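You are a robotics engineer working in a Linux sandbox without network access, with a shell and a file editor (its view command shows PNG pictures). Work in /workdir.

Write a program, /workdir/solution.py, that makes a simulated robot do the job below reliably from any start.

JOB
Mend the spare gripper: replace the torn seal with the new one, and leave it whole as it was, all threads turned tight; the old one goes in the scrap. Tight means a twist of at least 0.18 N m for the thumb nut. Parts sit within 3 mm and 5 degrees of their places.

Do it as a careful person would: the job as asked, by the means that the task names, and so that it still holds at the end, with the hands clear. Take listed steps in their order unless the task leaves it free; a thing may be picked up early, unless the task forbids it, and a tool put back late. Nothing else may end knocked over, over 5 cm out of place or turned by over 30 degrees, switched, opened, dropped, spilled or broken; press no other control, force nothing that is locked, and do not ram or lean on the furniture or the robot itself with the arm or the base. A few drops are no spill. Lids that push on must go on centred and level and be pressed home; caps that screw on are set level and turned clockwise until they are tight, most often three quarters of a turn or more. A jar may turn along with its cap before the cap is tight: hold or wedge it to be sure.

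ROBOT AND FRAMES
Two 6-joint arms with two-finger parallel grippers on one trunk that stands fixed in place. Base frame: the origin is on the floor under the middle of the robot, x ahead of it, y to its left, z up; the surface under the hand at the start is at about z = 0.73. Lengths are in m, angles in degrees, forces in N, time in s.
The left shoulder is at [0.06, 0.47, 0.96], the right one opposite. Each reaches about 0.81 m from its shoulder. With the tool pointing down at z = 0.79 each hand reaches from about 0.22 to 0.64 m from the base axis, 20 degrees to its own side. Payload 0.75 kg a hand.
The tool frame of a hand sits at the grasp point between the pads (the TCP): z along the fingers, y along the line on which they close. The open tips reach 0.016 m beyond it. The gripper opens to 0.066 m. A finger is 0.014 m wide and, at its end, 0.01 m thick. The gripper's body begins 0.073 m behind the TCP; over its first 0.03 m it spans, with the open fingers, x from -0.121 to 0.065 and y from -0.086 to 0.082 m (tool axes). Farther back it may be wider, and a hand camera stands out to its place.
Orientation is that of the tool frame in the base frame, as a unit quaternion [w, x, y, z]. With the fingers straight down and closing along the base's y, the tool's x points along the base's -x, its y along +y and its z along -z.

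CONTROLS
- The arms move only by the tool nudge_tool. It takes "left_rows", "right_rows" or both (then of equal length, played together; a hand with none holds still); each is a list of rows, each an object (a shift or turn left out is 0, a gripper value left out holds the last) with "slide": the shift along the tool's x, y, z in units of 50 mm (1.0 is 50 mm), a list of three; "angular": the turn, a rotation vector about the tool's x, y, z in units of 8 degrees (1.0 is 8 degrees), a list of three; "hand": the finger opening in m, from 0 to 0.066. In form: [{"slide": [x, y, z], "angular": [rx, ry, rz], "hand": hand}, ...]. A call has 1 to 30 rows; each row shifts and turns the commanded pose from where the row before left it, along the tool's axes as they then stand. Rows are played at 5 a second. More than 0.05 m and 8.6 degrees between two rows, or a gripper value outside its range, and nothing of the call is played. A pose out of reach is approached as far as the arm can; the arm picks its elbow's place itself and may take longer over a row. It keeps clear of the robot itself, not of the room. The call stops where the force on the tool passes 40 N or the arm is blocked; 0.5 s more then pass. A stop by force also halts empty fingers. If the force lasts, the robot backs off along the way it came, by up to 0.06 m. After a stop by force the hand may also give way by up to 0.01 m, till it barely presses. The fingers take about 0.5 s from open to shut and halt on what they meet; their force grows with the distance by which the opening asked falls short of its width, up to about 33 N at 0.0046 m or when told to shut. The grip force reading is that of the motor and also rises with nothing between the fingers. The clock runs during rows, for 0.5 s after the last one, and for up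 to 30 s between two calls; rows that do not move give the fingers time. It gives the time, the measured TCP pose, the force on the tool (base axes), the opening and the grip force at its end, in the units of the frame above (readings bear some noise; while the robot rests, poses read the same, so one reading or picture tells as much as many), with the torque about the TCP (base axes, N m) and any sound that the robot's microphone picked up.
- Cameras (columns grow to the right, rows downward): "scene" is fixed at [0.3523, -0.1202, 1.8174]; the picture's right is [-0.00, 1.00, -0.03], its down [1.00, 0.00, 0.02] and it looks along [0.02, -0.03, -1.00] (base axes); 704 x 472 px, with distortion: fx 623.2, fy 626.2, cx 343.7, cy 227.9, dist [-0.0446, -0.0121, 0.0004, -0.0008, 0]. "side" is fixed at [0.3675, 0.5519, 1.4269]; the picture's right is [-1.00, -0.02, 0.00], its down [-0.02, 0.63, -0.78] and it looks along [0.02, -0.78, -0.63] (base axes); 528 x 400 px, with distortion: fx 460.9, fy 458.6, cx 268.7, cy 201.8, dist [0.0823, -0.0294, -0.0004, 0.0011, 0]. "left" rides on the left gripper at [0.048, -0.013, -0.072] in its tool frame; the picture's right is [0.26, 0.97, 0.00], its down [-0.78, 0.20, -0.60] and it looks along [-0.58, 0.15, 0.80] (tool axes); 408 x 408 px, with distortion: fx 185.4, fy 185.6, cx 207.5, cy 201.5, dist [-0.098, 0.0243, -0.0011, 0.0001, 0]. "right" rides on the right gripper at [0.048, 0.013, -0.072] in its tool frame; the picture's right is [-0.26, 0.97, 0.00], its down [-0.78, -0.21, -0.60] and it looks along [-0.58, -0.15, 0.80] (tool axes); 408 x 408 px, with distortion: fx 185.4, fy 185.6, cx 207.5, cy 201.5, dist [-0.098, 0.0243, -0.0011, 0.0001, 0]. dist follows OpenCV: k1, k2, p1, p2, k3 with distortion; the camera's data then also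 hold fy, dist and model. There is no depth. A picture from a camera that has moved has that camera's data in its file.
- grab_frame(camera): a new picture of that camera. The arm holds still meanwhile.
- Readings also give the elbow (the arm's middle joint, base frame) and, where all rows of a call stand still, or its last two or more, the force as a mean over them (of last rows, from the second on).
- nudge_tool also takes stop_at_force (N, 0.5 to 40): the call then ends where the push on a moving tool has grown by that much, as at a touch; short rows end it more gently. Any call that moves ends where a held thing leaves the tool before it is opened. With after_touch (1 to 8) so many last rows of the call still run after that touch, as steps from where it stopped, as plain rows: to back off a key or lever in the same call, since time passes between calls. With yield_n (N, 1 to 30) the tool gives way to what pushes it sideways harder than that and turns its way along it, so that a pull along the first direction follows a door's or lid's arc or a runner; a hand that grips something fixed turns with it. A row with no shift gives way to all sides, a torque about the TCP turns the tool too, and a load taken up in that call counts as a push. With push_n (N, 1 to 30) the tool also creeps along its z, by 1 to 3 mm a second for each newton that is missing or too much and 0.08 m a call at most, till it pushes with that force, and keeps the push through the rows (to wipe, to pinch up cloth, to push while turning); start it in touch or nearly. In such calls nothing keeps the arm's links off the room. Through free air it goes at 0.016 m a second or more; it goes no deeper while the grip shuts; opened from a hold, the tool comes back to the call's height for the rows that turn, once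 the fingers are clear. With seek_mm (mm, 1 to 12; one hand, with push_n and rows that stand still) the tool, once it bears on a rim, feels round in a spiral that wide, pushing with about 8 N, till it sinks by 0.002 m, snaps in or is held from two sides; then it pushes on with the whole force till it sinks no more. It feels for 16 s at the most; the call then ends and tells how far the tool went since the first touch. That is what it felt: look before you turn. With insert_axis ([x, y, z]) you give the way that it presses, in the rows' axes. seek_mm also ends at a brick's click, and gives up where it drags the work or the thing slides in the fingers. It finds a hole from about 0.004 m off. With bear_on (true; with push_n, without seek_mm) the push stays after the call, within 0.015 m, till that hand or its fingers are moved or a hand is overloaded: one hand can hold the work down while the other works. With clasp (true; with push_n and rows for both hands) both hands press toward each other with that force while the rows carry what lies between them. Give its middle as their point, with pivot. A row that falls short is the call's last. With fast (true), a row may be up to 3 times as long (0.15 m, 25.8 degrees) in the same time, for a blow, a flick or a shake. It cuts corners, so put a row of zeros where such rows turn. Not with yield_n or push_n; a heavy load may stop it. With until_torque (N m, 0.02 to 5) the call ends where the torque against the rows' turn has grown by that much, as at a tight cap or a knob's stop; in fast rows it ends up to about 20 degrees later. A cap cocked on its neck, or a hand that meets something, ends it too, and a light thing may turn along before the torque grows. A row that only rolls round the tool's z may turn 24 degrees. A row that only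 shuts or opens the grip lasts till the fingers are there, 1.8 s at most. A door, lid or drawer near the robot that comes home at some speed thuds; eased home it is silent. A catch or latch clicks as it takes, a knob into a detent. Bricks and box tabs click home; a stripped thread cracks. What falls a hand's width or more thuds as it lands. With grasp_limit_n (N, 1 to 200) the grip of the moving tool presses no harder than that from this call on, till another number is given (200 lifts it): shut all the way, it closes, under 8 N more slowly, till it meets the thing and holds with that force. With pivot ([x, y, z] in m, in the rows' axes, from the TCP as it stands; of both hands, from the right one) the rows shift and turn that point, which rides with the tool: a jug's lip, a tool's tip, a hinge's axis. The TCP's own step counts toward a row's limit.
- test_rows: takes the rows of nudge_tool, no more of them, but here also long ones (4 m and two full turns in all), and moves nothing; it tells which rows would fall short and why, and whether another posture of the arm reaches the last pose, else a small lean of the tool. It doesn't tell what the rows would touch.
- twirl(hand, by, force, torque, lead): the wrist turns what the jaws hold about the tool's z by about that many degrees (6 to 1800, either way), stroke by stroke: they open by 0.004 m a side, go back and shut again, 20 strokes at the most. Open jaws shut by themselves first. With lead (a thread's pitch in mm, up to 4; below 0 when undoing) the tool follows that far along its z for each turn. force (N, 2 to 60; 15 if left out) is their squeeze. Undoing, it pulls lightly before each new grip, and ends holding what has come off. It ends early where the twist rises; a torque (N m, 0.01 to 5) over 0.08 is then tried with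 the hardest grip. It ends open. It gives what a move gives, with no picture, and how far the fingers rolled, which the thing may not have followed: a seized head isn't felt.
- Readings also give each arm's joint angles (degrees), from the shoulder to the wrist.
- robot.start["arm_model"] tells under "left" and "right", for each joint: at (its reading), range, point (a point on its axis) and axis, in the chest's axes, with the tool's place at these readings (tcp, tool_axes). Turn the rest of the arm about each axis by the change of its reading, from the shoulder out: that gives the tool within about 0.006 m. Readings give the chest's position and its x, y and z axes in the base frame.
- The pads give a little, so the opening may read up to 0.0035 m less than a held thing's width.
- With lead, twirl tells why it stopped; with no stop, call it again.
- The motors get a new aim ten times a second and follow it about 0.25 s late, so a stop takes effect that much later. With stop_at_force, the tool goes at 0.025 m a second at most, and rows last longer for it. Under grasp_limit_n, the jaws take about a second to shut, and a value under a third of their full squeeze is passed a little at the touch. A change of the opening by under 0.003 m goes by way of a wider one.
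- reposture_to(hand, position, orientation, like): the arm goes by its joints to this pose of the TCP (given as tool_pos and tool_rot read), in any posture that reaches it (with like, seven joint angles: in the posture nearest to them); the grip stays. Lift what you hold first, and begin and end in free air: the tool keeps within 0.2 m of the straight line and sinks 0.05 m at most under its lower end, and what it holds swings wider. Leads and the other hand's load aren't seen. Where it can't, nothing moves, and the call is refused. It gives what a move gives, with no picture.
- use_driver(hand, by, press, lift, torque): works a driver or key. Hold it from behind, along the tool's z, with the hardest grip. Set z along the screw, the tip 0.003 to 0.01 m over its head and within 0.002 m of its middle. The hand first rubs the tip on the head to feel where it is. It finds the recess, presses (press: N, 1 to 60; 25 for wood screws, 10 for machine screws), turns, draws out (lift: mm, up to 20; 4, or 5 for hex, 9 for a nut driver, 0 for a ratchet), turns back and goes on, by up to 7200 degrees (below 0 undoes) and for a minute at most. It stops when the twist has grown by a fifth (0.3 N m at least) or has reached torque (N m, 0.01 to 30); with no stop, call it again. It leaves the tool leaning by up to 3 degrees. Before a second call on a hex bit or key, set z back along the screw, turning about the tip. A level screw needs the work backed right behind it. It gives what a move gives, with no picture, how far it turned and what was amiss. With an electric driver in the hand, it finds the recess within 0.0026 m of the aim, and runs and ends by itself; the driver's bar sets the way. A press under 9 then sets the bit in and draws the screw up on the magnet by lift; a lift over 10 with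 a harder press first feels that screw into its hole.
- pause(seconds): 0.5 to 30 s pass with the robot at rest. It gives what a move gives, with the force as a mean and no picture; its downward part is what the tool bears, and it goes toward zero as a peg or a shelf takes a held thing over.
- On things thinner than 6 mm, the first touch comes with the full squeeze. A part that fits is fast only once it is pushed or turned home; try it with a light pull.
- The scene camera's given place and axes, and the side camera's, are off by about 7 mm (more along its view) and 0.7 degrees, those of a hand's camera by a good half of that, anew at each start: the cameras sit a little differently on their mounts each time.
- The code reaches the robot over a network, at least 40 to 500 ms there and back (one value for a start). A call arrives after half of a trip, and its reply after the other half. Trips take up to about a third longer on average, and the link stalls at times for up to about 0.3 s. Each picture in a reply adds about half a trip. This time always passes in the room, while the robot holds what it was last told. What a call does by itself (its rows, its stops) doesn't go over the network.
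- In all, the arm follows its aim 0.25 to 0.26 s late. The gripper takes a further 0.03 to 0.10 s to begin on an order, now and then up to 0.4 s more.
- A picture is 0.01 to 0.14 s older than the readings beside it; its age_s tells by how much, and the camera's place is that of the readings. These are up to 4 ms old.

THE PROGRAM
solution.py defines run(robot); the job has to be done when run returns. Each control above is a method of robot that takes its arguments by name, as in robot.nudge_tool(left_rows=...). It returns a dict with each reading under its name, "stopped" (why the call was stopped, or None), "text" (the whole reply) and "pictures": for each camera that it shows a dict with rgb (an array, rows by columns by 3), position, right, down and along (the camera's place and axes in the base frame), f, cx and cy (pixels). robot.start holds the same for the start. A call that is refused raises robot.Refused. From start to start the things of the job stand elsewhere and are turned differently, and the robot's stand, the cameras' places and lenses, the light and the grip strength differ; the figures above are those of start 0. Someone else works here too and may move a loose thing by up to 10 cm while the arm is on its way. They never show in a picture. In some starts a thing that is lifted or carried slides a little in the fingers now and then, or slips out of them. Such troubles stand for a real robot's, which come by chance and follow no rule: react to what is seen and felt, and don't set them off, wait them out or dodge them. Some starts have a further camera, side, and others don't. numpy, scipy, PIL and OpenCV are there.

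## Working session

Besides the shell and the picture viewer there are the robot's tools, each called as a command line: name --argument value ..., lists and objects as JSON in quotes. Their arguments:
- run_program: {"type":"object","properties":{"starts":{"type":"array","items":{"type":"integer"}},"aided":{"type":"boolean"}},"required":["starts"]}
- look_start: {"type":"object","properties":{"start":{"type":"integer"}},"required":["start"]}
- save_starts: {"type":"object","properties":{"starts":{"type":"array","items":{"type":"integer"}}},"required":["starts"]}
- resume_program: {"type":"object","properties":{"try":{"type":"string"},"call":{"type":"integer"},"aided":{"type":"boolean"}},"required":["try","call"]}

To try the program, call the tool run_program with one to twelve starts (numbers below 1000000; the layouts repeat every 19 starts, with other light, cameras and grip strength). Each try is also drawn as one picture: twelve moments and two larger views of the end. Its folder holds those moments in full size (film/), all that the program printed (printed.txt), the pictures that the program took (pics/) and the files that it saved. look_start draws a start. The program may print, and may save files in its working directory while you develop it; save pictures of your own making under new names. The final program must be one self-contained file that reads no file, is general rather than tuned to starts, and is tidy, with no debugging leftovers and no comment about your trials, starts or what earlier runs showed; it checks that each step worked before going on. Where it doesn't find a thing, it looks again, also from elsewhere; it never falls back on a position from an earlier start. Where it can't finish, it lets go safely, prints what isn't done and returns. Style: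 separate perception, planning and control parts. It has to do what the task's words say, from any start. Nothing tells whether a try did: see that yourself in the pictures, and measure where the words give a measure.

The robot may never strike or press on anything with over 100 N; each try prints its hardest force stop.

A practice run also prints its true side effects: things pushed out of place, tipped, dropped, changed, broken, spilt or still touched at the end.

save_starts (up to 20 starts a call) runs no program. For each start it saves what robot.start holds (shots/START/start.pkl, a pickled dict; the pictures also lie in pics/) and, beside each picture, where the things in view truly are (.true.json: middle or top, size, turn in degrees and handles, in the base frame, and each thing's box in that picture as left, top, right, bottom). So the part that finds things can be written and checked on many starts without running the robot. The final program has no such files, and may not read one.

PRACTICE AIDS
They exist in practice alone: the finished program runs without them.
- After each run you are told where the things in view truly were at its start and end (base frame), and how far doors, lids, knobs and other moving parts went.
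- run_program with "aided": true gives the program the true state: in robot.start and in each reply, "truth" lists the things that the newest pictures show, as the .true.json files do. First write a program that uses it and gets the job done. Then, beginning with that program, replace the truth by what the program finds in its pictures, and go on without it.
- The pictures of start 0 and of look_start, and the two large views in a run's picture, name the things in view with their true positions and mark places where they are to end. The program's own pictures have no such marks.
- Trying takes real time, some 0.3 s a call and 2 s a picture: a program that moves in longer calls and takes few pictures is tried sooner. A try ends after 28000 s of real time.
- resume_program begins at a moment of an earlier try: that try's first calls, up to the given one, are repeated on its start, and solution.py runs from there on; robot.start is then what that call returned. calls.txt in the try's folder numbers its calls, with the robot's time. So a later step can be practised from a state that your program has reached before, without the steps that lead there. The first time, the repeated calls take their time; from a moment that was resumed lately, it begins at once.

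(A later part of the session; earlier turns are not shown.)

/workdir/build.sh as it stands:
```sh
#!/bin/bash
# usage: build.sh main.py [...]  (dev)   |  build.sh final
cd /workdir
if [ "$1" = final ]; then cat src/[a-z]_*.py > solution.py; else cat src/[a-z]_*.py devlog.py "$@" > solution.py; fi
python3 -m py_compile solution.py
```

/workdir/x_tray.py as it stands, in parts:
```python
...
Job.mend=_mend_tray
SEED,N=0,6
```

```bash
cd /workdir && cat src/d_zeyes.py src/d_world.py
```

```text
# ----------------------------------------------------------------------------
# Perception: reading the hands' pictures
# ----------------------------------------------------------------------------

class View:
    """A hand camera's picture, with the arm's angles and the jaws that stand in its way."""

    def __init__(self, arm, data):
        self.arm, self.picture = arm, Picture(data)
        self.q = arm.linkage.angles(self.picture.reported @ inv(arm.given_mount))
        self.jaws = jaws_shape(arm.width)

    @property
    def camera(self):
        return self.arm.calibration.true_tool(self.arm.side, self.q) @ self.arm.mount

    def top(self, level, low=MAP_LOW, high=MAP_HIGH):
        return TopView(self.picture, self.camera, level, low, high)

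    def hand(self, with_load=True):
        """What of the hand and its load is in the way, for fit_shape."""
        tool, held = inv(self.arm.mount), self.arm.held
        load = [(held.thing.kind.shape, tool @ held.T, 2 * MM)] if held and with_load else []
        return [(self.jaws, tool, 1.5 * MM), *load]


def refit(picture, shape, T, covariance, blockers, rounds=2):
    """Fits a shape in rounds of shrinking doubt."""
    fit = None
    for k in range(rounds):
        fit = fit_shape(picture, shape, T, covariance / 3 ** k, blockers)
        if fit is None:
            return None
        T = fit.T
    return fit


def about(point, covariance):
    """A pose covariance whose turns are about a point."""
    return adjoint(shift(*point)) @ covariance @ adjoint(shift(*point)).T


def fit_mount(arm, views):
    """Where the hand's camera truly sits, from the outline of the jaws in its pictures."""
    given = inv(arm.given_mount)
    covariance = adjoint(arm.given_mount) @ spread((3, 3, 6), 0.3) @ adjoint(arm.given_mount).T
    twists = []
    for view in views:
        rough = [fit_shape(view.picture, view.jaws, shift(*offset) @ given, covariance / 2)
                 for offset in lattice(mm(-3.5, 3.5), mm(-3.5, 3.5), mm(-14, -7, 0, 7, 14))]
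        fit = max((polish(view.picture, view.jaws, fit.T, given, np.linalg.inv(covariance), ()) for fit in rough),
                  key=lambda fit: fit.score)
        if fit.match > 0.8:
            twists.append(gap(given, fit.T))
    return inv(given @ step(np.mean(twists, 0))) if twists else arm.given_mount


def tiles_round(centre, radius, level, half=40 * MM):
    steps = np.arange(-np.ceil(radius / half / 2 - 0.5), radius / half / 2 + 0.5) * 2 * half
    return [((centre[0] + x, centre[1] + y, level), half) for x in steps for y in steps
            if np.hypot(x, y) < radius + half and MAP_LOW[0] + 0.05 < centre[0] + x < MAP_HIGH[0]]


def coloured_tiles(top, tiles, colour, height, reach):
    """The tiles near which the picture has the colour, for something that high over them."""
    pixels = np.argwhere(colour(top.lab) & top.valid)[::3, ::-1]
    kept = []
    for centre, half in tiles:
        middle = apply(inv(top.camera), np.add(centre, (0, 0, height)))
        size = (half + reach) * top.K[0, 0] / max(middle[2], 0.02)
        if np.sum(np.abs(pixels - top.project(middle)).max(1) < size) > 6:
            kept.append((centre, half))
    return kept


def distinct(poses, middle, count):
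    """The first few poses that differ from each other."""
    kept = []
    for T in poses:
        if len(kept) < count and all(np.linalg.norm(apply(T, middle) - apply(other, middle)) > 12 * MM or
                                     np.abs(np.abs(np.diag(T.T @ other)[:3]) - 1).max() > 0.05 or
                                     T[:3, 2] @ other[:3, 2] < 0 for other in kept):
            kept.append(T)
    return kept


class Eyes:
    """Keeps the bench and the arms' calibration up to date from the hands' pictures."""

    GOOD, SURE, CLEAR, FEWEST = 0.6, 0.7, 0.8, 18

    def __init__(self, bench):
        self.bench, self.calibration = bench, bench.calibration
        self.found_stand = False

    def sight_stand(self, view):
        """Takes the spare gripper as a landmark, if the picture shows it well."""
        arm, shape = view.arm, self.bench.assembly()
        if not arm.sightings:
            fit = self.sweep_for_stand(view, shape)
        else:
            T, covariance = self.calibration.expect(arm.side, view.q, arm.mount)
            fit = refit(view.picture, shape, T, covariance, view.hand(), 1 + (arm.sightings < 4))
        if fit is None or fit.match < self.GOOD or fit.count < (70 if arm.sightings else 200):
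            return False
        if not self.found_stand:
            T = view.camera @ fit.T
            self.calibration.place_stand(upright((*T[:2, 3], TABLE), yaw_of(T)))
            self.found_stand = True
        self.calibration.update(arm.side, view.q, arm.mount, fit)
        arm.sightings += 1
        return True

    def sweep_for_stand(self, view, shape):
        if self.found_stand:
            tiles = tiles_round(self.bench.stand[:2, 3], 0.08, TABLE)
            yaws = yaw_of(self.bench.stand) + np.arange(-12, 13, 6) * DEG
        else:
            tiles, yaws = tiles_round(view.camera[:2, 3], 0.36, TABLE), np.arange(-90, 90, 6) * DEG
        top = view.top(TABLE)
        tiles = coloured_tiles(top, tiles, is_brass if self.bench.nuts[0].seated else is_pale, PLATE_TOP, STUD_Y)
        poses = sweep(top, shape, [turn(z=yaw) for yaw in yaws], tiles, 3 * MM)
        covariance = about((0, 0, PLATE_TOP), spread((7, 7, 12), 4))
        fits = [refit(view.picture, shape, inv(view.camera) @ T, covariance, view.hand())
                for T in distinct(poses, (0, 0, 0), 4)]
        return max(filter(None, fits), key=lambda fit: fit.score, default=None)

    def blockers(self, view, thing):
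        stand = inv(view.camera) @ self.bench.stand
        others = [(other.kind.shape, stand @ other.loose, -1 * MM) for other in self.bench.things
                  if other is not thing and other.loose is not None and other.kind is not TRAY]
        return [*view.hand(), (self.bench.assembly(thing), stand, -1 * MM), *others]

    def shows(self, view, thing):
        """Whether enough of a thing would be in sight to tell that it is where it is thought to be."""
        T = inv(view.camera) @ self.bench.where(thing)
        return Outline(view.picture, thing.kind.shape, T, self.blockers(view, thing)).weight.sum() > 1.2 * self.FEWEST

    def believable(self, view, kind, fit, blockers, fewest, match):
        """Whether enough of a thing's edges were found, and its colour lies between them. A nut may mirror the tray."""
        if fit is None or fit.match < match or fit.count < fewest:
            return False
        seen = apply(fit.T, kind.skin)
        seen = seen[view.picture.inside(view.picture.project(seen))]
        for shape, place, margin in blockers:
            seen = seen[~shape.hides(inv(place)[:3, 3], apply(inv(place), seen), margin)]
        if len(seen) < 2:
            return False
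        lab = view.picture.sample(view.picture.lab, view.picture.project(seen))
        mirrored = 0.9 * is_red(lab).mean() * (kind is NUT)
        return kind.colour(lab).mean() > kind.share * (1 - mirrored)

    def best_of(self, view, thing, poses, covariance, fewest=FEWEST, match=GOOD):
        """The thing's pose, fitted from whichever of the poses the picture bears out best, or None."""
        blockers, kind = self.blockers(view, thing), thing.kind
        fits = [refit(view.picture, kind.shape, inv(view.camera) @ T, about(kind.middle, covariance), blockers)
                for T in poses]
        fits = [fit for fit in fits if self.believable(view, kind, fit, blockers, fewest, match) and
                not self.bench.taken(thing, view.camera @ fit.T)]
        if not fits:
            return None
        T = tidied(kind, view.camera @ max(fits, key=lambda fit: fit.score).T)
        return T if kind.slab else self.rested(view, thing, T)

    def rested(self, view, thing, T):
        """A small thing's bearing is seen better than its distance: moves it along the sight on to what it lies on."""
        bench, kind = self.bench, thing.kind
        sight, lowest = apply(T, kind.middle) - view.camera[:3, 3], apply(T, kind.hull)[:, 2].min()
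        doubt = (25 if kind is NUT else 10) * MM
        slant = sight[:2] / sight[2] * min(1.0, (np.linalg.norm(sight) * sight[2] / 0.007) ** 2)

        def at(level):
            return shift(*slant * (level - lowest), level - lowest) @ T if abs(level - lowest) < doubt else T

        moved = at((bench.stand @ bench.seat_of(thing))[2, 3])
        if bench.sits(thing, moved):
            return moved
        moved = T
        for _ in range(2):
            moved = at(bench.ground((*apply(moved, kind.middle)[:2], lowest + doubt / 2), thing))
        return moved

    def locate(self, view, thing):
        """The pose of a thing that lies within a few millimetres of where it is thought to be, or None."""
        T = self.bench.where(thing)
        from_above = unit(view.camera[:3, 3] - T[:3, 3])[2] > 0.5
        poses = [T, T @ NUT_REVERSED] if thing.kind is NUT and not thing.seated and from_above else [T]
        return self.best_of(view, thing, poses, spread(4, (1.5, 1.5, 4)))

    def verify(self, view, thing):
        """Notes where exactly a thing lies; false if the view shows that it is not about where it was, unless it has
        just been found again where it had been missed."""
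        if self.bench.height_of(thing) > BODY_UNDER:
            self.sight_stand(view)
        if thing.fast:
            return True
        T, found_again, thing.found_again = self.locate(view, thing), thing.found_again, False
        if T is not None:
            self.bench.note(thing, T)
        elif self.shows(view, thing) and not found_again:
            self.bench.lose(thing, self.bench.where(thing)[:3, 3])
            return False
        return True

    def search(self, view, thing, centre, radius, leaning=False, match=GOOD):
        """The pose of a thing that lies anywhere within the radius, on the table or on the spare gripper, or None."""
        bench, kind = self.bench, thing.kind
        reach = radius + 0.22
        top = view.top(bench.level, np.maximum(centre[:2] - reach, MAP_LOW - 0.1), centre[:2] + reach)
        tiles = tiles_round(centre, radius, bench.level + (7 * MM if kind is NEW_SEAL else 0))
        if thing.last_seen is not None and kind is not TRAY:
            heights = [POST_TOP] if kind.slab else [PLATE_TOP]
            tiles += [(apply(bench.stand, (0, y, z)), 36 * MM) for y in (-40 * MM, 40 * MM) for z in heights]
        tiles = coloured_tiles(top, tiles, kind.colour, 10 * MM, 10 * MM)
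        poses = [] if thing.seat is None else [bench.stand @ bench.seat_of(thing)]
        for rest in kind.rests + (kind.leans if leaning else []):
            turns = kind.turned(rest)
            found = (T for T in sweep(top, kind.shape, turns, tiles, 3 * MM) if not bench.taken(thing, T))
            for T in distinct(found, kind.middle, 4 if rest is kind.rests[0] else 2):
                spot = apply(T, kind.middle) - apply(rest, kind.middle)
                poses += [shift(*spot) @ turned for turned in turns] if kind is NUT else [T]
        fewest = 20 if kind is NUT else min(0.2 * len(kind.shape.point), 70)
        return self.best_of(view, thing, poses, spread((4, 4, 7), 8 if leaning else (2, 2, 4)), fewest,
                            match if kind.slab else self.SURE)

    def sight_tray(self, view):
        """Notes more exactly where the tray stands, if the picture was taken near it."""
        tray = self.bench.tray
        T = self.bench.where(tray)
        if T is not None and np.linalg.norm((view.camera - T)[:2, 3]) < 0.2:
            T = self.search(view, tray, T[:3, 3], 0.03, match=self.CLEAR)
            if T is not None:
                self.bench.note(tray, T)

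    def check_hold(self, view):
        """Finds how the held thing sits between the jaws."""
        arm, hold = view.arm, view.arm.held
        kind = hold.thing.kind
        for covariance in (spread((1.5, 1.5, 3), 1.5), spread((4, 4, 6), 7)):
            fit = refit(view.picture, kind.shape, inv(arm.mount) @ hold.T, covariance, view.hand(False), 1)
            if fit and fit.match > self.GOOD:
                T = arm.mount @ fit.T
                straight = kind is NUT and T[:3, 2] @ hold.T[:3, 2] > np.cos(5 * DEG)
                hold.T = pose(T[:3, 3], hold.T[:3, :3]) if straight else T
                return True
        return False


def tidied(kind, T):
    """The pose set upright if it nearly is. A nut may also lie flat or on its rim, and has its x level."""
    R, axis = T[:3, :3], T[:3, 2]
    if kind is NUT:
        plumb, level = abs(axis[2]) > np.cos(24 * DEG), abs(axis[2]) < np.sin(24 * DEG)
        axis = unit(axis * (not plumb, not plumb, not level))
        across = np.array([1.0, 0, 0]) if plumb else unit(np.cross((0, 0, 1), axis))
        R = np.c_[across, np.cross(axis, across), axis]
    elif tilt_of(T) < (2 if kind.slab else 14) * DEG or kind is TRAY:
        R = rot((0, 0, yaw_of(T)))
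    return pose(apply(T, kind.middle) - R @ kind.middle, R)


# ----------------------------------------------------------------------------
# Perception: what lies where on the bench
# ----------------------------------------------------------------------------

CELL = TopView.CELL
MAP_LOW, MAP_HIGH = np.array([0.1, -0.8]), np.array([0.8, 0.8])
MAP_SHAPE = tuple(np.ceil((MAP_HIGH - MAP_LOW) / CELL - 1e-6).astype(int))


def cells(points):
    """Rows and columns of the bench's map under the points."""
    index = np.round((points[..., :2] - MAP_LOW) / CELL).astype(int)
    return np.clip(index[..., 0], 0, MAP_SHAPE[0] - 1), np.clip(index[..., 1], 0, MAP_SHAPE[1] - 1)


def map_pixels(points):
    return ((points[:, :2] - MAP_LOW) / CELL)[:, ::-1]


def paint(image, pixels, value, margin):
    """Fills the hull of the pixels, grown by the margin."""
    angles = np.arange(8) * np.pi / 4
    grown = np.clip(pixels, -3000, 3000)[:, None] + margin / CELL * np.c_[np.cos(angles), np.sin(angles)]
    cv2.fillConvexPoly(image, cv2.convexHull(np.round(16 * grown.reshape(-1, 2)).astype(np.int32)), value, shift=4)


def covers(corners, point):
    """Whether a convex piece, seen from above, covers a point."""
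    return cv2.pointPolygonTest(cv2.convexHull(np.float32(corners[:, :2])), tuple(point[:2]), False) >= 0


class Thing:
    """A loose thing or a part of the spare gripper. `loose` is its pose in the spare gripper's frame, if it is
    known to lie off its seat."""

    def __init__(self, name, kind, seat=None, seated=False):
        self.name, self.kind, self.seat = name, kind, seat
        self.seated = self.fast = seated
        self.turned = NUT_THREAD * (kind is NUT)
        self.loose = self.last_seen = self.spot = None
        self.tried, self.found_again = [], False


class Bench:
    """The spare gripper, the loose things and the bare table between them."""

    def __init__(self, calibration):
        self.calibration = calibration
        ends = (1, -1)
        self.fingers = [Thing("finger", FINGER, upright((0, end * FINGER_Y, PLATE_TOP + MM), (end < 0) * np.pi), True)
                        for end in ends]
        self.nuts = [Thing("thumb nut", NUT, shift(0, end * STUD_Y, PLATE_TOP), True) for end in ends]
        self.plate = Thing("cover plate", PLATE, shift(z=BODY_TOP + SEAL_THICK), True)
        self.torn = Thing("torn seal", TORN_SEAL, shift(z=BODY_TOP), True)
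        self.seal = Thing("new seal", NEW_SEAL, shift(z=BODY_TOP))
        self.tray = Thing("scrap tray", TRAY)
        self.things = [*self.fingers, *self.nuts, self.plate, self.torn, self.seal, self.tray]
        self.block = None
        self.seen, self.plain, self.bare, self.inland = np.zeros((4, *MAP_SHAPE), bool)
        self.strange, self.spare_margins = np.zeros(MAP_SHAPE, np.float32), 2

    @property
    def stand(self):
        return self.calibration.stand()

    @property
    def level(self):
        return self.stand[2, 3]

    def seat_of(self, thing):
        """Where a part sits on the spare gripper; a nut that is not screwed down sits on the stud's tip."""
        return shift(z=NUT_TRAVEL * (thing.kind is NUT and not thing.fast)) @ thing.seat

    def where(self, thing):
        """A thing's pose in the base frame, or None if it is not known."""
        T = self.seat_of(thing) if thing.seated else thing.loose
        return None if T is None else self.stand @ T

    def note(self, thing, T):
        """Takes in where a thing was seen."""
        thing.seated = thing.seat is not None and self.sits(thing, T)
        T = shift(z=self.level - T[2, 3]) @ T if thing is self.tray else T
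        thing.loose, thing.last_seen = None if thing.seated else inv(self.stand) @ T, T[:3, 3]
        thing.fast &= thing.seated
        if thing is self.seal and tilt_of(T) < 3 * DEG and abs(T[2, 3] - self.level - BLOCK_HIGH) < 6 * MM:
            self.block = upright((*thing.loose[:2, 3], 0), yaw_of(thing.loose))

    def lose(self, thing, near):
        thing.seated = thing.fast = False
        thing.loose, thing.last_seen, thing.turned = None, near, 0.0

    def sits(self, thing, T):
        """Whether a part at this pose is on its seat."""
        off, kind = inv(self.stand @ self.seat_of(thing)) @ T, thing.kind
        miss = min(np.linalg.norm(apply(off @ alike, kind.hull) - kind.hull, axis=1).max() for alike in kind.alike)
        return miss < (5 if kind.slab else 8) * MM

    def taken(self, thing, T):
        """Whether a pose is that of the thing's twin, or lies deep in something that is not part of the job."""
        middle = apply(T, thing.kind.middle)
        twins = [self.where(other) for other in self.things if other.kind is thing.kind and other is not thing]
        return self.strange[cells(middle)] > 0.06 or any(
            np.linalg.norm(apply(twin, thing.kind.middle) - middle) < 18 * MM for twin in twins if twin is not None)

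    def ground(self, point, without):
        """The level of whatever lies next under a point."""
        tray = [] if self.tray.loose is None else [apply(self.where(self.tray), TRAY_BOTTOM)]
        return max([self.level] + [corners[:, 2].max() for corners in self.solids(without) + tray
                                   if corners[:, 2].max() < point[2] and covers(corners, point)])

    def height_of(self, thing):
        """How far a thing's lowest point is over the table."""
        return apply(self.where(thing), thing.kind.hull)[:, 2].min() - self.level

    def in_tray(self, thing):
        """The share of a thing's corners that lie within the tray's walls."""
        corners = apply(inv(self.where(self.tray)) @ self.where(thing), thing.kind.hull)
        return np.mean(np.all(np.abs(corners[:, :2]) < TRAY.hull.max(0)[:2] + 2 * MM, 1))

    def assembly(self, without=None):
        """The shape of the spare gripper as it is now."""
        shape = Shape().include(STAND)
        for thing in self.things:
            if thing.seated and thing is not without:
                shape.include(thing.kind.shape, self.seat_of(thing))
        return shape.done()

    def solids(self, without=None):
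        """The corners, in the base frame, of each convex piece of what is known to stand on the table."""
        placed = [(self.stand, STAND.corners), (None if self.block is None else self.stand @ self.block, BLOCK)]
        placed += [(self.where(thing), thing.kind.body) for thing in self.things if thing is not without]
        return [apply(T, corners) for T, body in placed if T is not None for corners in body]

    def outlines(self):
        return [*self.solids(), apply(self.where(self.tray), TRAY.hull)]

    def add_view(self, top):
        """Notes where a picture shows the bare table, and where it shows something that is not known."""
        light, colour = top.lab[..., 0], np.hypot(top.lab[..., 1], top.lab[..., 2])
        steep = np.sqrt(np.sum(top.dx ** 2 + top.dy ** 2, 2))
        near = top.valid & (top.grain < 4.5 * MM)
        known = np.zeros(MAP_SHAPE, np.uint8)
        for corners in self.outlines():
            paint(known, top.project(apply(inv(top.camera), corners)), 1, 12 * MM)
        robot = cv2.dilate(cv2.morphologyEx(np.uint8(light < 36), cv2.MORPH_OPEN, disc(3)), disc(5))
        plain = cv2.erode(np.uint8(near & (light > 40) & (colour < 9) & (steep < 1.6)), disc(2))
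        _, labels, stats, _ = cv2.connectedComponentsWithStats(cv2.morphologyEx(plain, cv2.MORPH_OPEN, disc(7)))
        wide = stats[:, cv2.CC_STAT_AREA] * CELL ** 2 > 0.09 ** 2
        self.plain |= cv2.dilate(np.uint8(wide[labels] & (labels > 0)), disc(2)) > 0
        self.seen |= cv2.erode(np.uint8(near), disc(3)).astype(bool) & (known == 0) & (robot == 0)
        labels = cv2.connectedComponents(np.uint8(self.plain | (known > 0)))[1]
        self.bare |= self.plain & (labels == np.bincount(labels[self.plain], minlength=1).argmax())

    def chart(self, tops):
        """Maps the table. Right beside the known things it is taken to be bare, though they hide or shade it."""
        for top in tops:
            self.add_view(top)
        self.strange = self.strange_heights()
        inland, beside = np.zeros((2, *MAP_SHAPE), np.uint8)
        if self.bare.any():
            paint(inland, np.argwhere(self.bare)[::7, ::-1], 1, 0)
        for corners in self.outlines():
            paint(beside, map_pixels(corners), 1, 35 * MM)
        self.inland = cv2.erode(inland, disc(15 * MM / CELL)) > 0
        self.bare |= self.inland & (beside > 0) & (self.strange == 0)

    def shun(self, point):
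        """Nothing is to be put down near this point any more."""
        near = np.zeros(MAP_SHAPE, np.uint8)
        paint(near, map_pixels(point[None]), 1, 20 * MM)
        self.bare &= near == 0

    def pare(self):
        """Gives up some of the margin by which the strange things were at first taken to be larger than they look."""
        if self.spare_margins:
            self.strange = np.maximum(0.96 * self.strange - 12 * MM, 0)
            self.spare_margins -= 1

    def strange_heights(self):
        """Heights for whatever else covers the table, taken to rise steeply from where the bare table ends."""
        strange = cv2.morphologyEx(np.uint8(self.seen & ~self.bare), cv2.MORPH_OPEN, disc(8))
        strange = cv2.morphologyEx(strange, cv2.MORPH_CLOSE, disc(25)) & ~self.bare
        depth = cv2.distanceTransform(cv2.dilate(strange, disc(3)), cv2.DIST_L2, 5)
        large = cv2.morphologyEx(strange, cv2.MORPH_OPEN, np.ones((35, 35), np.uint8))
        run = np.cumsum(large, 0, np.float32)
        behind = run - np.maximum.accumulate(np.where(large, 0, run), 0)
        return np.minimum(2.2 * CELL * np.maximum(depth, behind), 0.28)
```

```bash
cd /workdir && sed -i 's/^SEED,N=0,6/SEED,N=1,6/' x_tray.py && ./build.sh x_tray.py && cat devlog.py | head -120
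```

```text
import pickle as _pickle, os as _os, time as _time, traceback as _tb
np.set_printoptions(precision=2,suppress=True,linewidth=190)
def fmt(t): return '[%s | %s]'%(' '.join('%.1f'%(x/MM) for x in t[:3]),' '.join('%.1f'%(x/DEG) for x in t[3:]))
def fp(T): return 'None' if T is None else '(%.1f %.1f %.1f yaw %.0f tilt %.0f)'%(T[0,3]/MM,T[1,3]/MM,(T[2,3]-TABLE)/MM,yaw_of(T)/DEG,tilt_of(T)/DEG)
def ft(T):
    l,y=lean_and_yaw(T);return '(%.1f %.1f %.1f yaw %.0f lean %.0f)'%(T[0,3]/MM,T[1,3]/MM,(T[2,3]-TABLE)/MM,y/DEG,np.linalg.norm(l)/DEG)
_KINDS=('PLATE','NEW_SEAL','TORN_SEAL','NUT','FINGER','TRAY')
def _dump(obj,path,robot):
    G=globals()
    class P(_pickle.Pickler):
        def persistent_id(p,o):
            if o is robot: return ('robot',)
            if isinstance(o,type) and G.get(o.__name__) is o and o.__module__==Logged.__module__: return ('cls',o.__name__)
            if isinstance(o,Kind): return ('cls',[k for k in _KINDS if G[k] is o][0])
    with open(path,'wb') as f: P(f).dump(obj)
def _load(path,robot):
    G=globals()
    class U(_pickle.Unpickler):
        def persistent_load(u,i): return robot if i[0]=='robot' else G[i[1]]
    return U(open(path,'rb')).load()
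class Logged:
    def __init__(s, robot):
        s._r = robot; s.start = robot.start; s.Refused = robot.Refused; s.log = [("start", {}, s._strip(robot.start))]; s.calls=0; s.truth=robot.start.get('truth',[]); s.time=0; s.pics=0
    @staticmethod
    def _strip(r):
        r = dict(r)
        r["pictures"] = {c: {k: v for k, v in p.items() if k != "rgb"} for c, p in (r.get("pictures") or {}).items()}
        return r
    def __getattr__(s, name):
        def call(**kw):
            s.calls+=1; r = getattr(s._r, name)(**kw); s.time=r.get('time',s.time)
            s.log.append((name, kw, s._strip(r)))
            if name=='grab_frame': s.truth=r.get('truth',[]); s.pics+=1; s.raw=r['pictures'][kw['camera']]
            if r.get('stopped') or r.get('heard'): say('  !',r.get('stopped'),r.get('heard'))
            return r
        return call
    def note(s, kind, **kw):
        s.log.append((kind, kw, {}))
    def save(s):
        _dump(s.log,"log.pkl",s)
    def checkpoint(s,name,obj):
        _dump((s.calls,obj),'ck_%s.pkl'%name,s); say('CHECKPOINT',name)
    def restore(s,path):
        s.calls,obj=_load(path,s)
        return obj
ROBOT=None
def say(*a):
    with open('dev.txt','a') as f: print('%4d %4.0f'%(ROBOT.calls,ROBOT.time) if ROBOT else '',*a,file=f)
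def _after(cls,name,f):
    old=getattr(cls,name)
    def new(self,*a,**k):
        t=_time.process_time();n=ROBOT.calls if ROBOT else 0
        r=old(self,*a,**k);f(self,r,a,k,_time.process_time()-t,(ROBOT.calls if ROBOT else 0)-n);return r
    setattr(cls,name,new)
def _before(cls,name,f):
    old=getattr(cls,name)
    def new(self,*a,**k): f(self,a,k);return old(self,*a,**k)
    setattr(cls,name,new)
_TRUE={'finger':'gripper finger','new seal':'seal','scrap tray':'scrap tray'}
def _true(thing,T):
    if not ROBOT or T is None: return ''
    c=apply(T,thing.kind.middle);ts=[t for t in ROBOT.truth if t['name']==_TRUE.get(thing.name,thing.name) and 'centre' in t]
    if not ts: return ''
    t=min(ts,key=lambda t:np.linalg.norm(c-t['centre']));return 'true-bel %s tilt %s'%((t['centre']-c)/MM,t.get('tilt'))
_last={}
_refit=refit
def refit(*a,**k):
    _last['fit']=f=_refit(*a,**k);_last.setdefault('all',[]).append(f);return f
def _fits():
    fs=[f for f in _last.pop('all',[]) if f]
    return ' '.join('m%.2f/n%.0f'%(f.match,f.count) for f in sorted(fs,key=lambda f:-f.score)[:3])
def _note(kind,view,**kw):
    if ROBOT: ROBOT.note(kind,pic=view.number,side=view.arm.side,q=view.q,mount=view.arm.mount,width=view.width_,camera=view.camera,**kw)
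def _view(s,r,a,k,dt,n): s.number=ROBOT.pics if ROBOT else 0;s.width_=s.arm.width;s.raw=a[1]
_after(View,'__init__',_view)
_sight=Eyes.sight_stand
def sight_stand(s,view,*a,**k):
    before=inv(s.bench.stand)@view.camera@inv(view.arm.mount);t=_time.process_time();r=_sight(s,view,*a,**k);f=_last.get('fit')
    seen=inv(f.T)@inv(view.arm.mount) if f else before
    say('  stand p%d'%view.number,view.arm.side,r,_fits(),'innov',fmt(np.r_[seen[:3,3]-before[:3,3],rotvec(seen[:3,:3]@before[:3,:3].T)]),'%.1fs'%(_time.process_time()-t))
    _note('stand',view,ok=r,fit=f,on={i:(t.seated,t.fast) for i,t in enumerate(s.bench.things)},stand=s.bench.stand,held=view.arm.held and (view.arm.held.thing.name,view.arm.held.T));return r
Eyes.sight_stand=sight_stand
def _loc(s,r,a,k,dt,n):
    say('  locate p%d'%a[0].number,a[1].name,fp(r),_fits(),fmt(gap(s.bench.where(a[1]),r)) if r is not None else 'expected '+fp(s.bench.where(a[1])),_true(a[1],r if r is not None else s.bench.where(a[1])))
    _note('locate',a[0],name=a[1].name,T=r,prior=s.bench.where(a[1]))
_after(Eyes,'locate',_loc)
def _search(s,r,a,k,dt,n):
    say('  search p%d'%a[0].number,a[1].name,a[4:],fp(r),_fits(),_true(a[1],r),'%.1fs'%dt);_note('search',a[0],name=a[1].name,T=r,centre=a[2],radius=a[3])
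_after(Eyes,'search',_search)
_hold=Eyes.check_hold
def check_hold(s,view):
    h=view.arm.held;T=h.T;r=_hold(s,view);say('  hold p%d'%view.number,r,_fits(),fmt(gap(T,h.T)),_true(h.thing,view.arm.tool@h.T));_note('hold',view,name=h.thing.name,T=h.T,prior=T);return r
Eyes.check_hold=check_hold
def _settle(s,r,a,k,dt,n):
    p=a[1] if len(a)>1 else np.zeros(3)
    if n or not r: say('  settle',r,n,'miss',fmt(np.r_[apply(s.tool,p)-apply(a[0],p),rotvec(s.tool[:3,:3]@a[0][:3,:3].T)]))
_after(Arm,'settle',_settle)
def _state(tag):
    def f(s,r,a,k,dt,n): say('  '+tag,'%.1f'%(a[0]/MM),'tool',ft(s.tool),'part',fp(s.tool@s.held.T) if s.held else '','F',s.force,'w %.1f'%(s.width/MM))
    return f
for _n in ('sink','stir','grip'): _after(Arm,_n,_state(_n))
_after(Arm,'roll',lambda s,r,a,k,dt,n:say('  roll %.0f'%(a[0]/DEG),'q5 %.0f'%(s.q[5]/DEG),'twist %.3f'%s.twist,ft(s.tool),'F',s.force,'w %.1f'%(s.width/MM)) if s.width<.03 else 0)
_after(Hands,'cross',lambda s,r,a,k,dt,n:say('  went',a[0].side,ft(a[0].tool),'miss',(a[0].tool[:3,3]-a[1][:3,3])/MM,'F',a[0].force))
_before(Hands,'let_go',lambda s,a,k:say('  let go',fp(a[0].tool@a[0].held.T),'F',a[0].force))
_before(Job,'bring',lambda s,a,k:(ROBOT.checkpoint('%02d'%(12-len(s.steps)),s),say('BRING',a[0].name,a[1])))
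_plan_move=plan_move
def plan_move(*a):
    t=_time.process_time();p=_plan_move(*a)
    say(' plan',*((p.arm.side,'final' if p.final else '','cost %.2f'%p.cost,'from',fp(p.place),'tool',ft(p.tool),'to',fp(p.goal),'tool',ft(p.goal@inv(p.hold.T))) if p else ('NONE',)),'%.1fs'%(_time.process_time()-t));return p
_plan_push=plan_push
def plan_push(*a):
    t=_time.process_time();p=_plan_push(*a)
    say(' push',*((p[0].arm.side,'rake' if p[0].rake else type(p[0]).__name__,fp(a[0].where(a[2])),ft(p[1]),ft(p[2])) if p else ('NONE',)),'%.1fs'%(_time.process_time()-t));return p
_mend=Job.mend
def mend(s):
    try: _mend(s)
    except (Trouble,Missing): raise
    except Exception: say('>>> CRASH',_tb.format_exc());raise
```

run_program --starts '[0,1,2,3,4,5]' --aided true

```text
start 0: the program ran to its end; ended at 565 s after 214 calls; force stops 0; side effects: none; picture: runs/051_start0/film.png
truly, at the start (base frame, m): seal middle [0.376, 0.017, 0.749], turned -83.0 degrees; cover plate middle [0.414, -0.13, 0.856], turned -90.0 degrees; thumb nut middle [0.414, -0.067, 0.869], turned -90.0 degrees; gripper finger middle [0.414, -0.107, 0.901], turned -90.0 degrees; thumb nut middle [0.414, -0.193, 0.869], turned -90.0 degrees; gripper finger middle [0.414, -0.153, 0.901], turned 90.0 degrees; torn seal middle [0.414, -0.13, 0.847], turned -90.0 degrees; scrap top [0.504, -0.4, 0.733], turned -90.0 degrees; seal block middle [0.376, 0.017, 0.737], turned -83.0 degrees
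truly, at the end (base frame, m): seal middle [0.376, 0.017, 0.749], turned -83.0 degrees; cover plate middle [0.414, -0.13, 0.856], turned -90.0 degrees; thumb nut middle [0.542, -0.311, 0.742], turned 23.0 degrees; gripper finger middle [0.293, -0.201, 0.769], turned 149.0 degrees; thumb nut middle [0.414, -0.193, 0.869], turned -90.0 degrees; gripper finger middle [0.37, -0.482, 0.769], turned 59.0 degrees; torn seal middle [0.414, -0.13, 0.847], turned -90.0 degrees; scrap top [0.505, -0.4, 0.733], turned -90.0 degrees; garnish board middle [0.349, 0.445, 0.803], turned 0.0 degrees; board block middle [0.349, 0.49, 0.743], turned -90.0 degrees; beaker middle [0.514, 0.445, 0.771], turned 90.0 degrees; scrap tray middle [0.505, -0.4, 0.745], turned -90.0 degrees
trying again: there is no way to take the thumb nut
trying again: there is no way to take the thumb nut
trying again: there is no way to take the thumb nut
trying again: there is no way to take the thumb nut
trying again: there is no way to take the thumb nut
trying again: there is no way to take the thumb nut
trying again: there is no way to take the thumb nut
trying again: there is no way to take the thumb nut
trying again: there is no way to take the thumb nut
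trying again: there is no way to take the thumb nut
trying again: there is no way to take the thumb nut
trying again: there is no way to take the thumb nut
trying again: there is no way to take the thumb nut
trying again: there is no way to take the thumb nut

start 1: the program ran to its end; ended at 366 s after 130 calls; force stops 0; side effects: none; picture: runs/051_start1/film.png
truly, at the start (base frame, m): seal middle [0.413, 0.12, 0.749], turned -93.0 degrees; cover plate middle [0.414, -0.13, 0.856], turned -90.0 degrees; thumb nut middle [0.414, -0.067, 0.869], turned -90.0 degrees; gripper finger middle [0.414, -0.107, 0.901], turned -90.0 degrees; thumb nut middle [0.414, -0.193, 0.869], turned -90.0 degrees; gripper finger middle [0.414, -0.153, 0.901], turned 90.0 degrees; torn seal middle [0.414, -0.13, 0.847], turned -90.0 degrees; scrap top [0.504, -0.4, 0.733], turned -90.0 degrees; seal block middle [0.413, 0.12, 0.737], turned -93.0 degrees; leaflet middle [0.7, -0.045, 0.863], turned -93.0 degrees; garnish board middle [0.349, 0.445, 0.803], turned 0.0 degrees; scrap tray middle [0.504, -0.4, 0.745], turned -90.0 degrees
truly, at the end (base frame, m): seal middle [0.413, 0.12, 0.749], turned -93.0 degrees; cover plate middle [0.414, -0.13, 0.856], turned -90.0 degrees; thumb nut middle [0.547, -0.325, 0.742], turned -109.0 degrees; gripper finger middle [0.506, -0.226, 0.769], turned -173.0 degrees; thumb nut middle [0.414, -0.193, 0.869], turned -90.0 degrees; gripper finger middle [0.365, -0.48, 0.769], turned 60.0 degrees; torn seal middle [0.414, -0.13, 0.847], turned -90.0 degrees; scrap top [0.504, -0.4, 0.733], turned -90.0 degrees; garnish board middle [0.349, 0.445, 0.803], turned 0.0 degrees; garnish board middle [0.349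, 0.49, 0.803], turned 0.0 degrees; garnish board middle [0.349, 0.535, 0.803], turned 0.0 degrees; board block middle [0.349, 0.49, 0.743], turned -90.0 degrees; beaker middle [0.514, 0.445, 0.771], turned 90.0 degrees; scrap tray middle [0.504, -0.4, 0.745], turned -90.0 degrees; beaker middle [0.514, 0.545, 0.771], turned 90.0 degrees; seal block middle [0.413, 0.12, 0.737], turned -93.0 degrees
trying again: the finger slipped out of the jaws
trying again: there is no way to take the thumb nut
trying again: there is no way to take the thumb nut
trying again: there is no way to take the thumb nut
trying again: there is no way to take the thumb nut
trying again: there is no way to take the thumb nut
trying again: there is no way to take the thumb nut
trying again: there is no way to take the thumb nut
trying again: there is no way to take the thumb nut
trying again: there is no way to take the thumb nut
trying again: there is no way to take the thumb nut
trying again: there is no way to take the thumb nut
trying again: there is no way to take the thumb nut
trying again: there is no way to take the thumb nut
trying again: there is no way to take the thumb nut

start 2: the program ran to its end; ended at 532 s after 195 calls; force stops 0; side effects: none; picture: runs/051_start2/film.png
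truly, at the start (base frame, m): seal middle [0.375, 0.037, 0.749], turned -87.0 degrees; cover plate middle [0.364, -0.18, 0.856], turned -90.0 degrees; thumb nut middle [0.364, -0.117, 0.869], turned -90.0 degrees; gripper finger middle [0.364, -0.157, 0.901], turned -90.0 degrees; thumb nut middle [0.364, -0.243, 0.869], turned -90.0 degrees; gripper finger middle [0.364, -0.203, 0.901], turned 90.0 degrees; torn seal middle [0.364, -0.18, 0.847], turned -90.0 degrees; scrap top [0.454, -0.45, 0.733], turned -90.0 degrees; seal block middle [0.375, 0.037, 0.737], turned -87.0 degrees; leaflet middle [0.654, -0.135, 0.863], turned -85.0 degrees; scrap tray middle [0.454, -0.45, 0.745], turned -90.0 degrees
truly, at the end (base frame, m): seal middle [0.375, 0.037, 0.749], turned -87.0 degrees; cover plate middle [0.364, -0.18, 0.856], turned -90.0 degrees; thumb nut middle [0.493, -0.369, 0.747], turned 5.0 degrees; gripper finger middle [0.505, -0.287, 0.769], turned -121.0 degrees; thumb nut middle [0.364, -0.243, 0.869], turned -90.0 degrees; gripper finger middle [0.499, -0.194, 0.769], turned 89.0 degrees; torn seal middle [0.364, -0.18, 0.847], turned -90.0 degrees; scrap top [0.45, -0.449, 0.733], turned -89.0 degrees; garnish board middle [0.299, 0.395, 0.803], turned 0.0 degrees; board block middle [0.299, 0.44, 0.743], turned -90.0 degrees; scrap tray middle [0.45, -0.449, 0.745], turned -89.0 degrees; seal block middle [0.375, 0.037, 0.737], turned -87.0 degrees
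trying again: the thumb nut is not where it was
trying again: there is no way to take the thumb nut
trying again: there is no way to take the thumb nut
trying again: there is no way to take the thumb nut
trying again: there is no way to take the thumb nut
trying again: there is no way to take the thumb nut
trying again: there is no way to take the thumb nut
trying again: there is no way to take the thumb nut
trying again: there is no way to take the thumb nut
trying again: there is no way to take the thumb nut
trying again: there is no way to take the thumb nut
trying again: there is no way to take the thumb nut
trying again: there is no way to take the thumb nut
trying again: there is no way to take the thumb nut
trying again: there is no way to take the thumb nut

start 3: the program ran to its end; ended at 325 s after 131 calls; force stops 0; side effects: none; picture: runs/051_start3/film.png
truly, at the start (base frame, m): seal middle [0.303, 0.013, 0.749], turned -54.0 degrees; cover plate middle [0.364, -0.18, 0.856], turned -90.0 degrees; thumb nut middle [0.364, -0.117, 0.869], turned -90.0 degrees; gripper finger middle [0.364, -0.157, 0.901], turned -90.0 degrees; thumb nut middle [0.364, -0.243, 0.869], turned -90.0 degrees; gripper finger middle [0.364, -0.203, 0.901], turned 90.0 degrees; torn seal middle [0.364, -0.18, 0.847], turned -90.0 degrees; scrap top [0.454, -0.45, 0.733], turned -90.0 degrees; garnish board middle [0.299, 0.485, 0.803], turned 0.0 degrees; garnish board middle [0.299, 0.44, 0.803], turned 0.0 degrees; garnish board middle [0.299, 0.395, 0.803], turned 0.0 degrees; beaker middle [0.464, 0.495, 0.771], turned 90.0 degrees; beaker middle [0.464, 0.395, 0.771], turned 90.0 degrees; board block middle [0.299, 0.44, 0.743], turned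 -90.0 degrees; scrap tray middle [0.454, -0.45, 0.745], turned -90.0 degrees; leaflet middle [0.663, 0.74, 0.863], turned -90.0 degrees
truly, at the end (base frame, m): seal middle [0.303, 0.013, 0.749], turned -54.0 degrees; cover plate middle [0.364, -0.18, 0.856], turned -90.0 degrees; thumb nut middle [0.499, -0.359, 0.746], turned -46.0 degrees; gripper finger middle [0.467, -0.272, 0.769], turned 120.0 degrees; thumb nut middle [0.364, -0.243, 0.869], turned -90.0 degrees; gripper finger middle [0.598, -0.505, 0.769], turned 30.0 degrees; torn seal middle [0.364, -0.18, 0.847], turned -90.0 degrees; scrap top [0.456, -0.449, 0.733], turned -91.0 degrees; garnish board middle [0.299, 0.395, 0.803], turned 0.0 degrees; garnish board middle [0.299, 0.44, 0.803], turned 0.0 degrees; garnish board middle [0.299, 0.485, 0.803], turned 0.0 degrees; board block middle [0.299, 0.44, 0.743], turned -90.0 degrees; beaker middle [0.464, 0.395, 0.771], turned 90.0 degrees; beaker middle [0.464, 0.495, 0.771], turned 90.0 degrees; scrap tray middle [0.456, -0.449, 0.745], turned -91.0 degrees
trying again: there is no way to take the thumb nut
trying again: there is no way to take the thumb nut
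trying again: there is no way to take the thumb nut
trying again: there is no way to take the thumb nut
trying again: there is no way to take the thumb nut
trying again: there is no way to take the thumb nut
trying again: there is no way to take the thumb nut
trying again: there is no way to take the thumb nut
trying again: there is no way to take the thumb nut
trying again: there is no way to take the thumb nut
trying again: there is no way to take the thumb nut
trying again: there is no way to take the thumb nut
trying again: there is no way to take the thumb nut
trying again: there is no way to take the thumb nut

start 4: the program ran to its end; ended at 711 s after 284 calls; force stops 0; side effects: none; picture: runs/051_start4/film.png
truly, at the start (base frame, m): seal middle [0.396, 0.103, 0.749], turned -78.0 degrees; cover plate middle [0.414, -0.13, 0.856], turned -90.0 degrees; thumb nut middle [0.414, -0.067, 0.869], turned -90.0 degrees; gripper finger middle [0.414, -0.107, 0.901], turned -90.0 degrees; thumb nut middle [0.414, -0.193, 0.869], turned -90.0 degrees; gripper finger middle [0.414, -0.153, 0.901], turned 90.0 degrees; torn seal middle [0.414, -0.13, 0.847], turned -90.0 degrees; scrap top [0.504, -0.4, 0.733], turned -90.0 degrees; seal block middle [0.396, 0.103, 0.737], turned -78.0 degrees; leaflet middle [0.675, -0.042, 0.863], turned -86.0 degrees; scrap tray middle [0.504, -0.4, 0.745], turned -90.0 degrees
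truly, at the end (base frame, m): seal middle [0.396, 0.103, 0.749], turned -78.0 degrees; cover plate middle [0.414, -0.13, 0.856], turned -90.0 degrees; thumb nut middle [0.293, -0.203, 0.738], turned -141.0 degrees; gripper finger middle [0.386, -0.501, 0.769], turned -150.0 degrees; thumb nut middle [0.414, -0.193, 0.869], turned -90.0 degrees; gripper finger middle [0.525, -0.229, 0.769], turned 120.0 degrees; torn seal middle [0.414, -0.13, 0.847], turned -90.0 degrees; scrap top [0.505, -0.399, 0.733], turned -90.0 degrees; garnish board middle [0.349, 0.445, 0.803], turned 0.0 degrees; garnish board middle [0.349, 0.49, 0.803], turned 0.0 degrees; garnish board middle [0.349, 0.535, 0.803], turned 0.0 degrees; board block middle [0.349, 0.49, 0.743], turned -90.0 degrees; beaker middle [0.514, 0.445, 0.771], turned 90.0 degrees; scrap tray middle [0.505, -0.399, 0.745], turned -90.0 degrees; beaker middle [0.514, 0.545, 0.771], turned 90.0 degrees; seal block middle [0.396, 0.103, 0.737], turned -78.0 degrees

start 5: the program ran to its end; ended at 592 s after 215 calls; force stops 1, the hardest at 40 N; side effects: gr scrap tipped; gr scrap was pushed out of place; picture: runs/051_start5/film.png
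truly, at the start (base frame, m): seal middle [0.558, 0.114, 0.749], turned -92.0 degrees; cover plate middle [0.414, -0.13, 0.856], turned -90.0 degrees; thumb nut middle [0.414, -0.067, 0.869], turned -90.0 degrees; gripper finger middle [0.414, -0.107, 0.901], turned -90.0 degrees; thumb nut middle [0.414, -0.193, 0.869], turned -90.0 degrees; gripper finger middle [0.414, -0.153, 0.901], turned 90.0 degrees; torn seal middle [0.414, -0.13, 0.847], turned -90.0 degrees; scrap top [0.504, -0.4, 0.733], turned -90.0 degrees; seal block middle [0.558, 0.114, 0.737], turned -92.0 degrees
truly, at the end (base frame, m): seal middle [0.558, 0.114, 0.749], turned -92.0 degrees; cover plate middle [0.414, -0.13, 0.856], turned -90.0 degrees; thumb nut middle [0.233, -0.199, 0.741], turned -30.0 degrees; gripper finger middle [0.539, -0.247, 0.769], turned -121.0 degrees; thumb nut middle [0.414, -0.193, 0.869], turned -90.0 degrees; gripper finger middle [0.297, -0.498, 0.743], turned 101.0 degrees; torn seal middle [0.414, -0.13, 0.847], turned -90.0 degrees; scrap top [0.251, -0.214, 0.835], turned -17.0 degrees; scrap tray middle [0.244, -0.204, 0.835], turned -17.0 degrees; garnish board middle [0.349, 0.445, 0.803], turned 0.0 degrees; garnish board middle [0.349, 0.49, 0.803], turned 0.0 degrees; garnish board middle [0.349, 0.535, 0.803], turned 0.0 degrees; board block middle [0.349, 0.49, 0.743], turned -90.0 degrees; beaker middle [0.514, 0.445, 0.771], turned 90.0 degrees; beaker middle [0.514, 0.545, 0.771], turned 90.0 degrees
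trying again: the jaws did not close well on the thumb nut
trying again: the thumb nut is not where it was
trying again: the thumb nut lies otherwise than planned
trying again: the right hand met something on its way
trying again: the thumb nut is not where it was
stopped: 'NoneType' object has no attribute 'arm'
```

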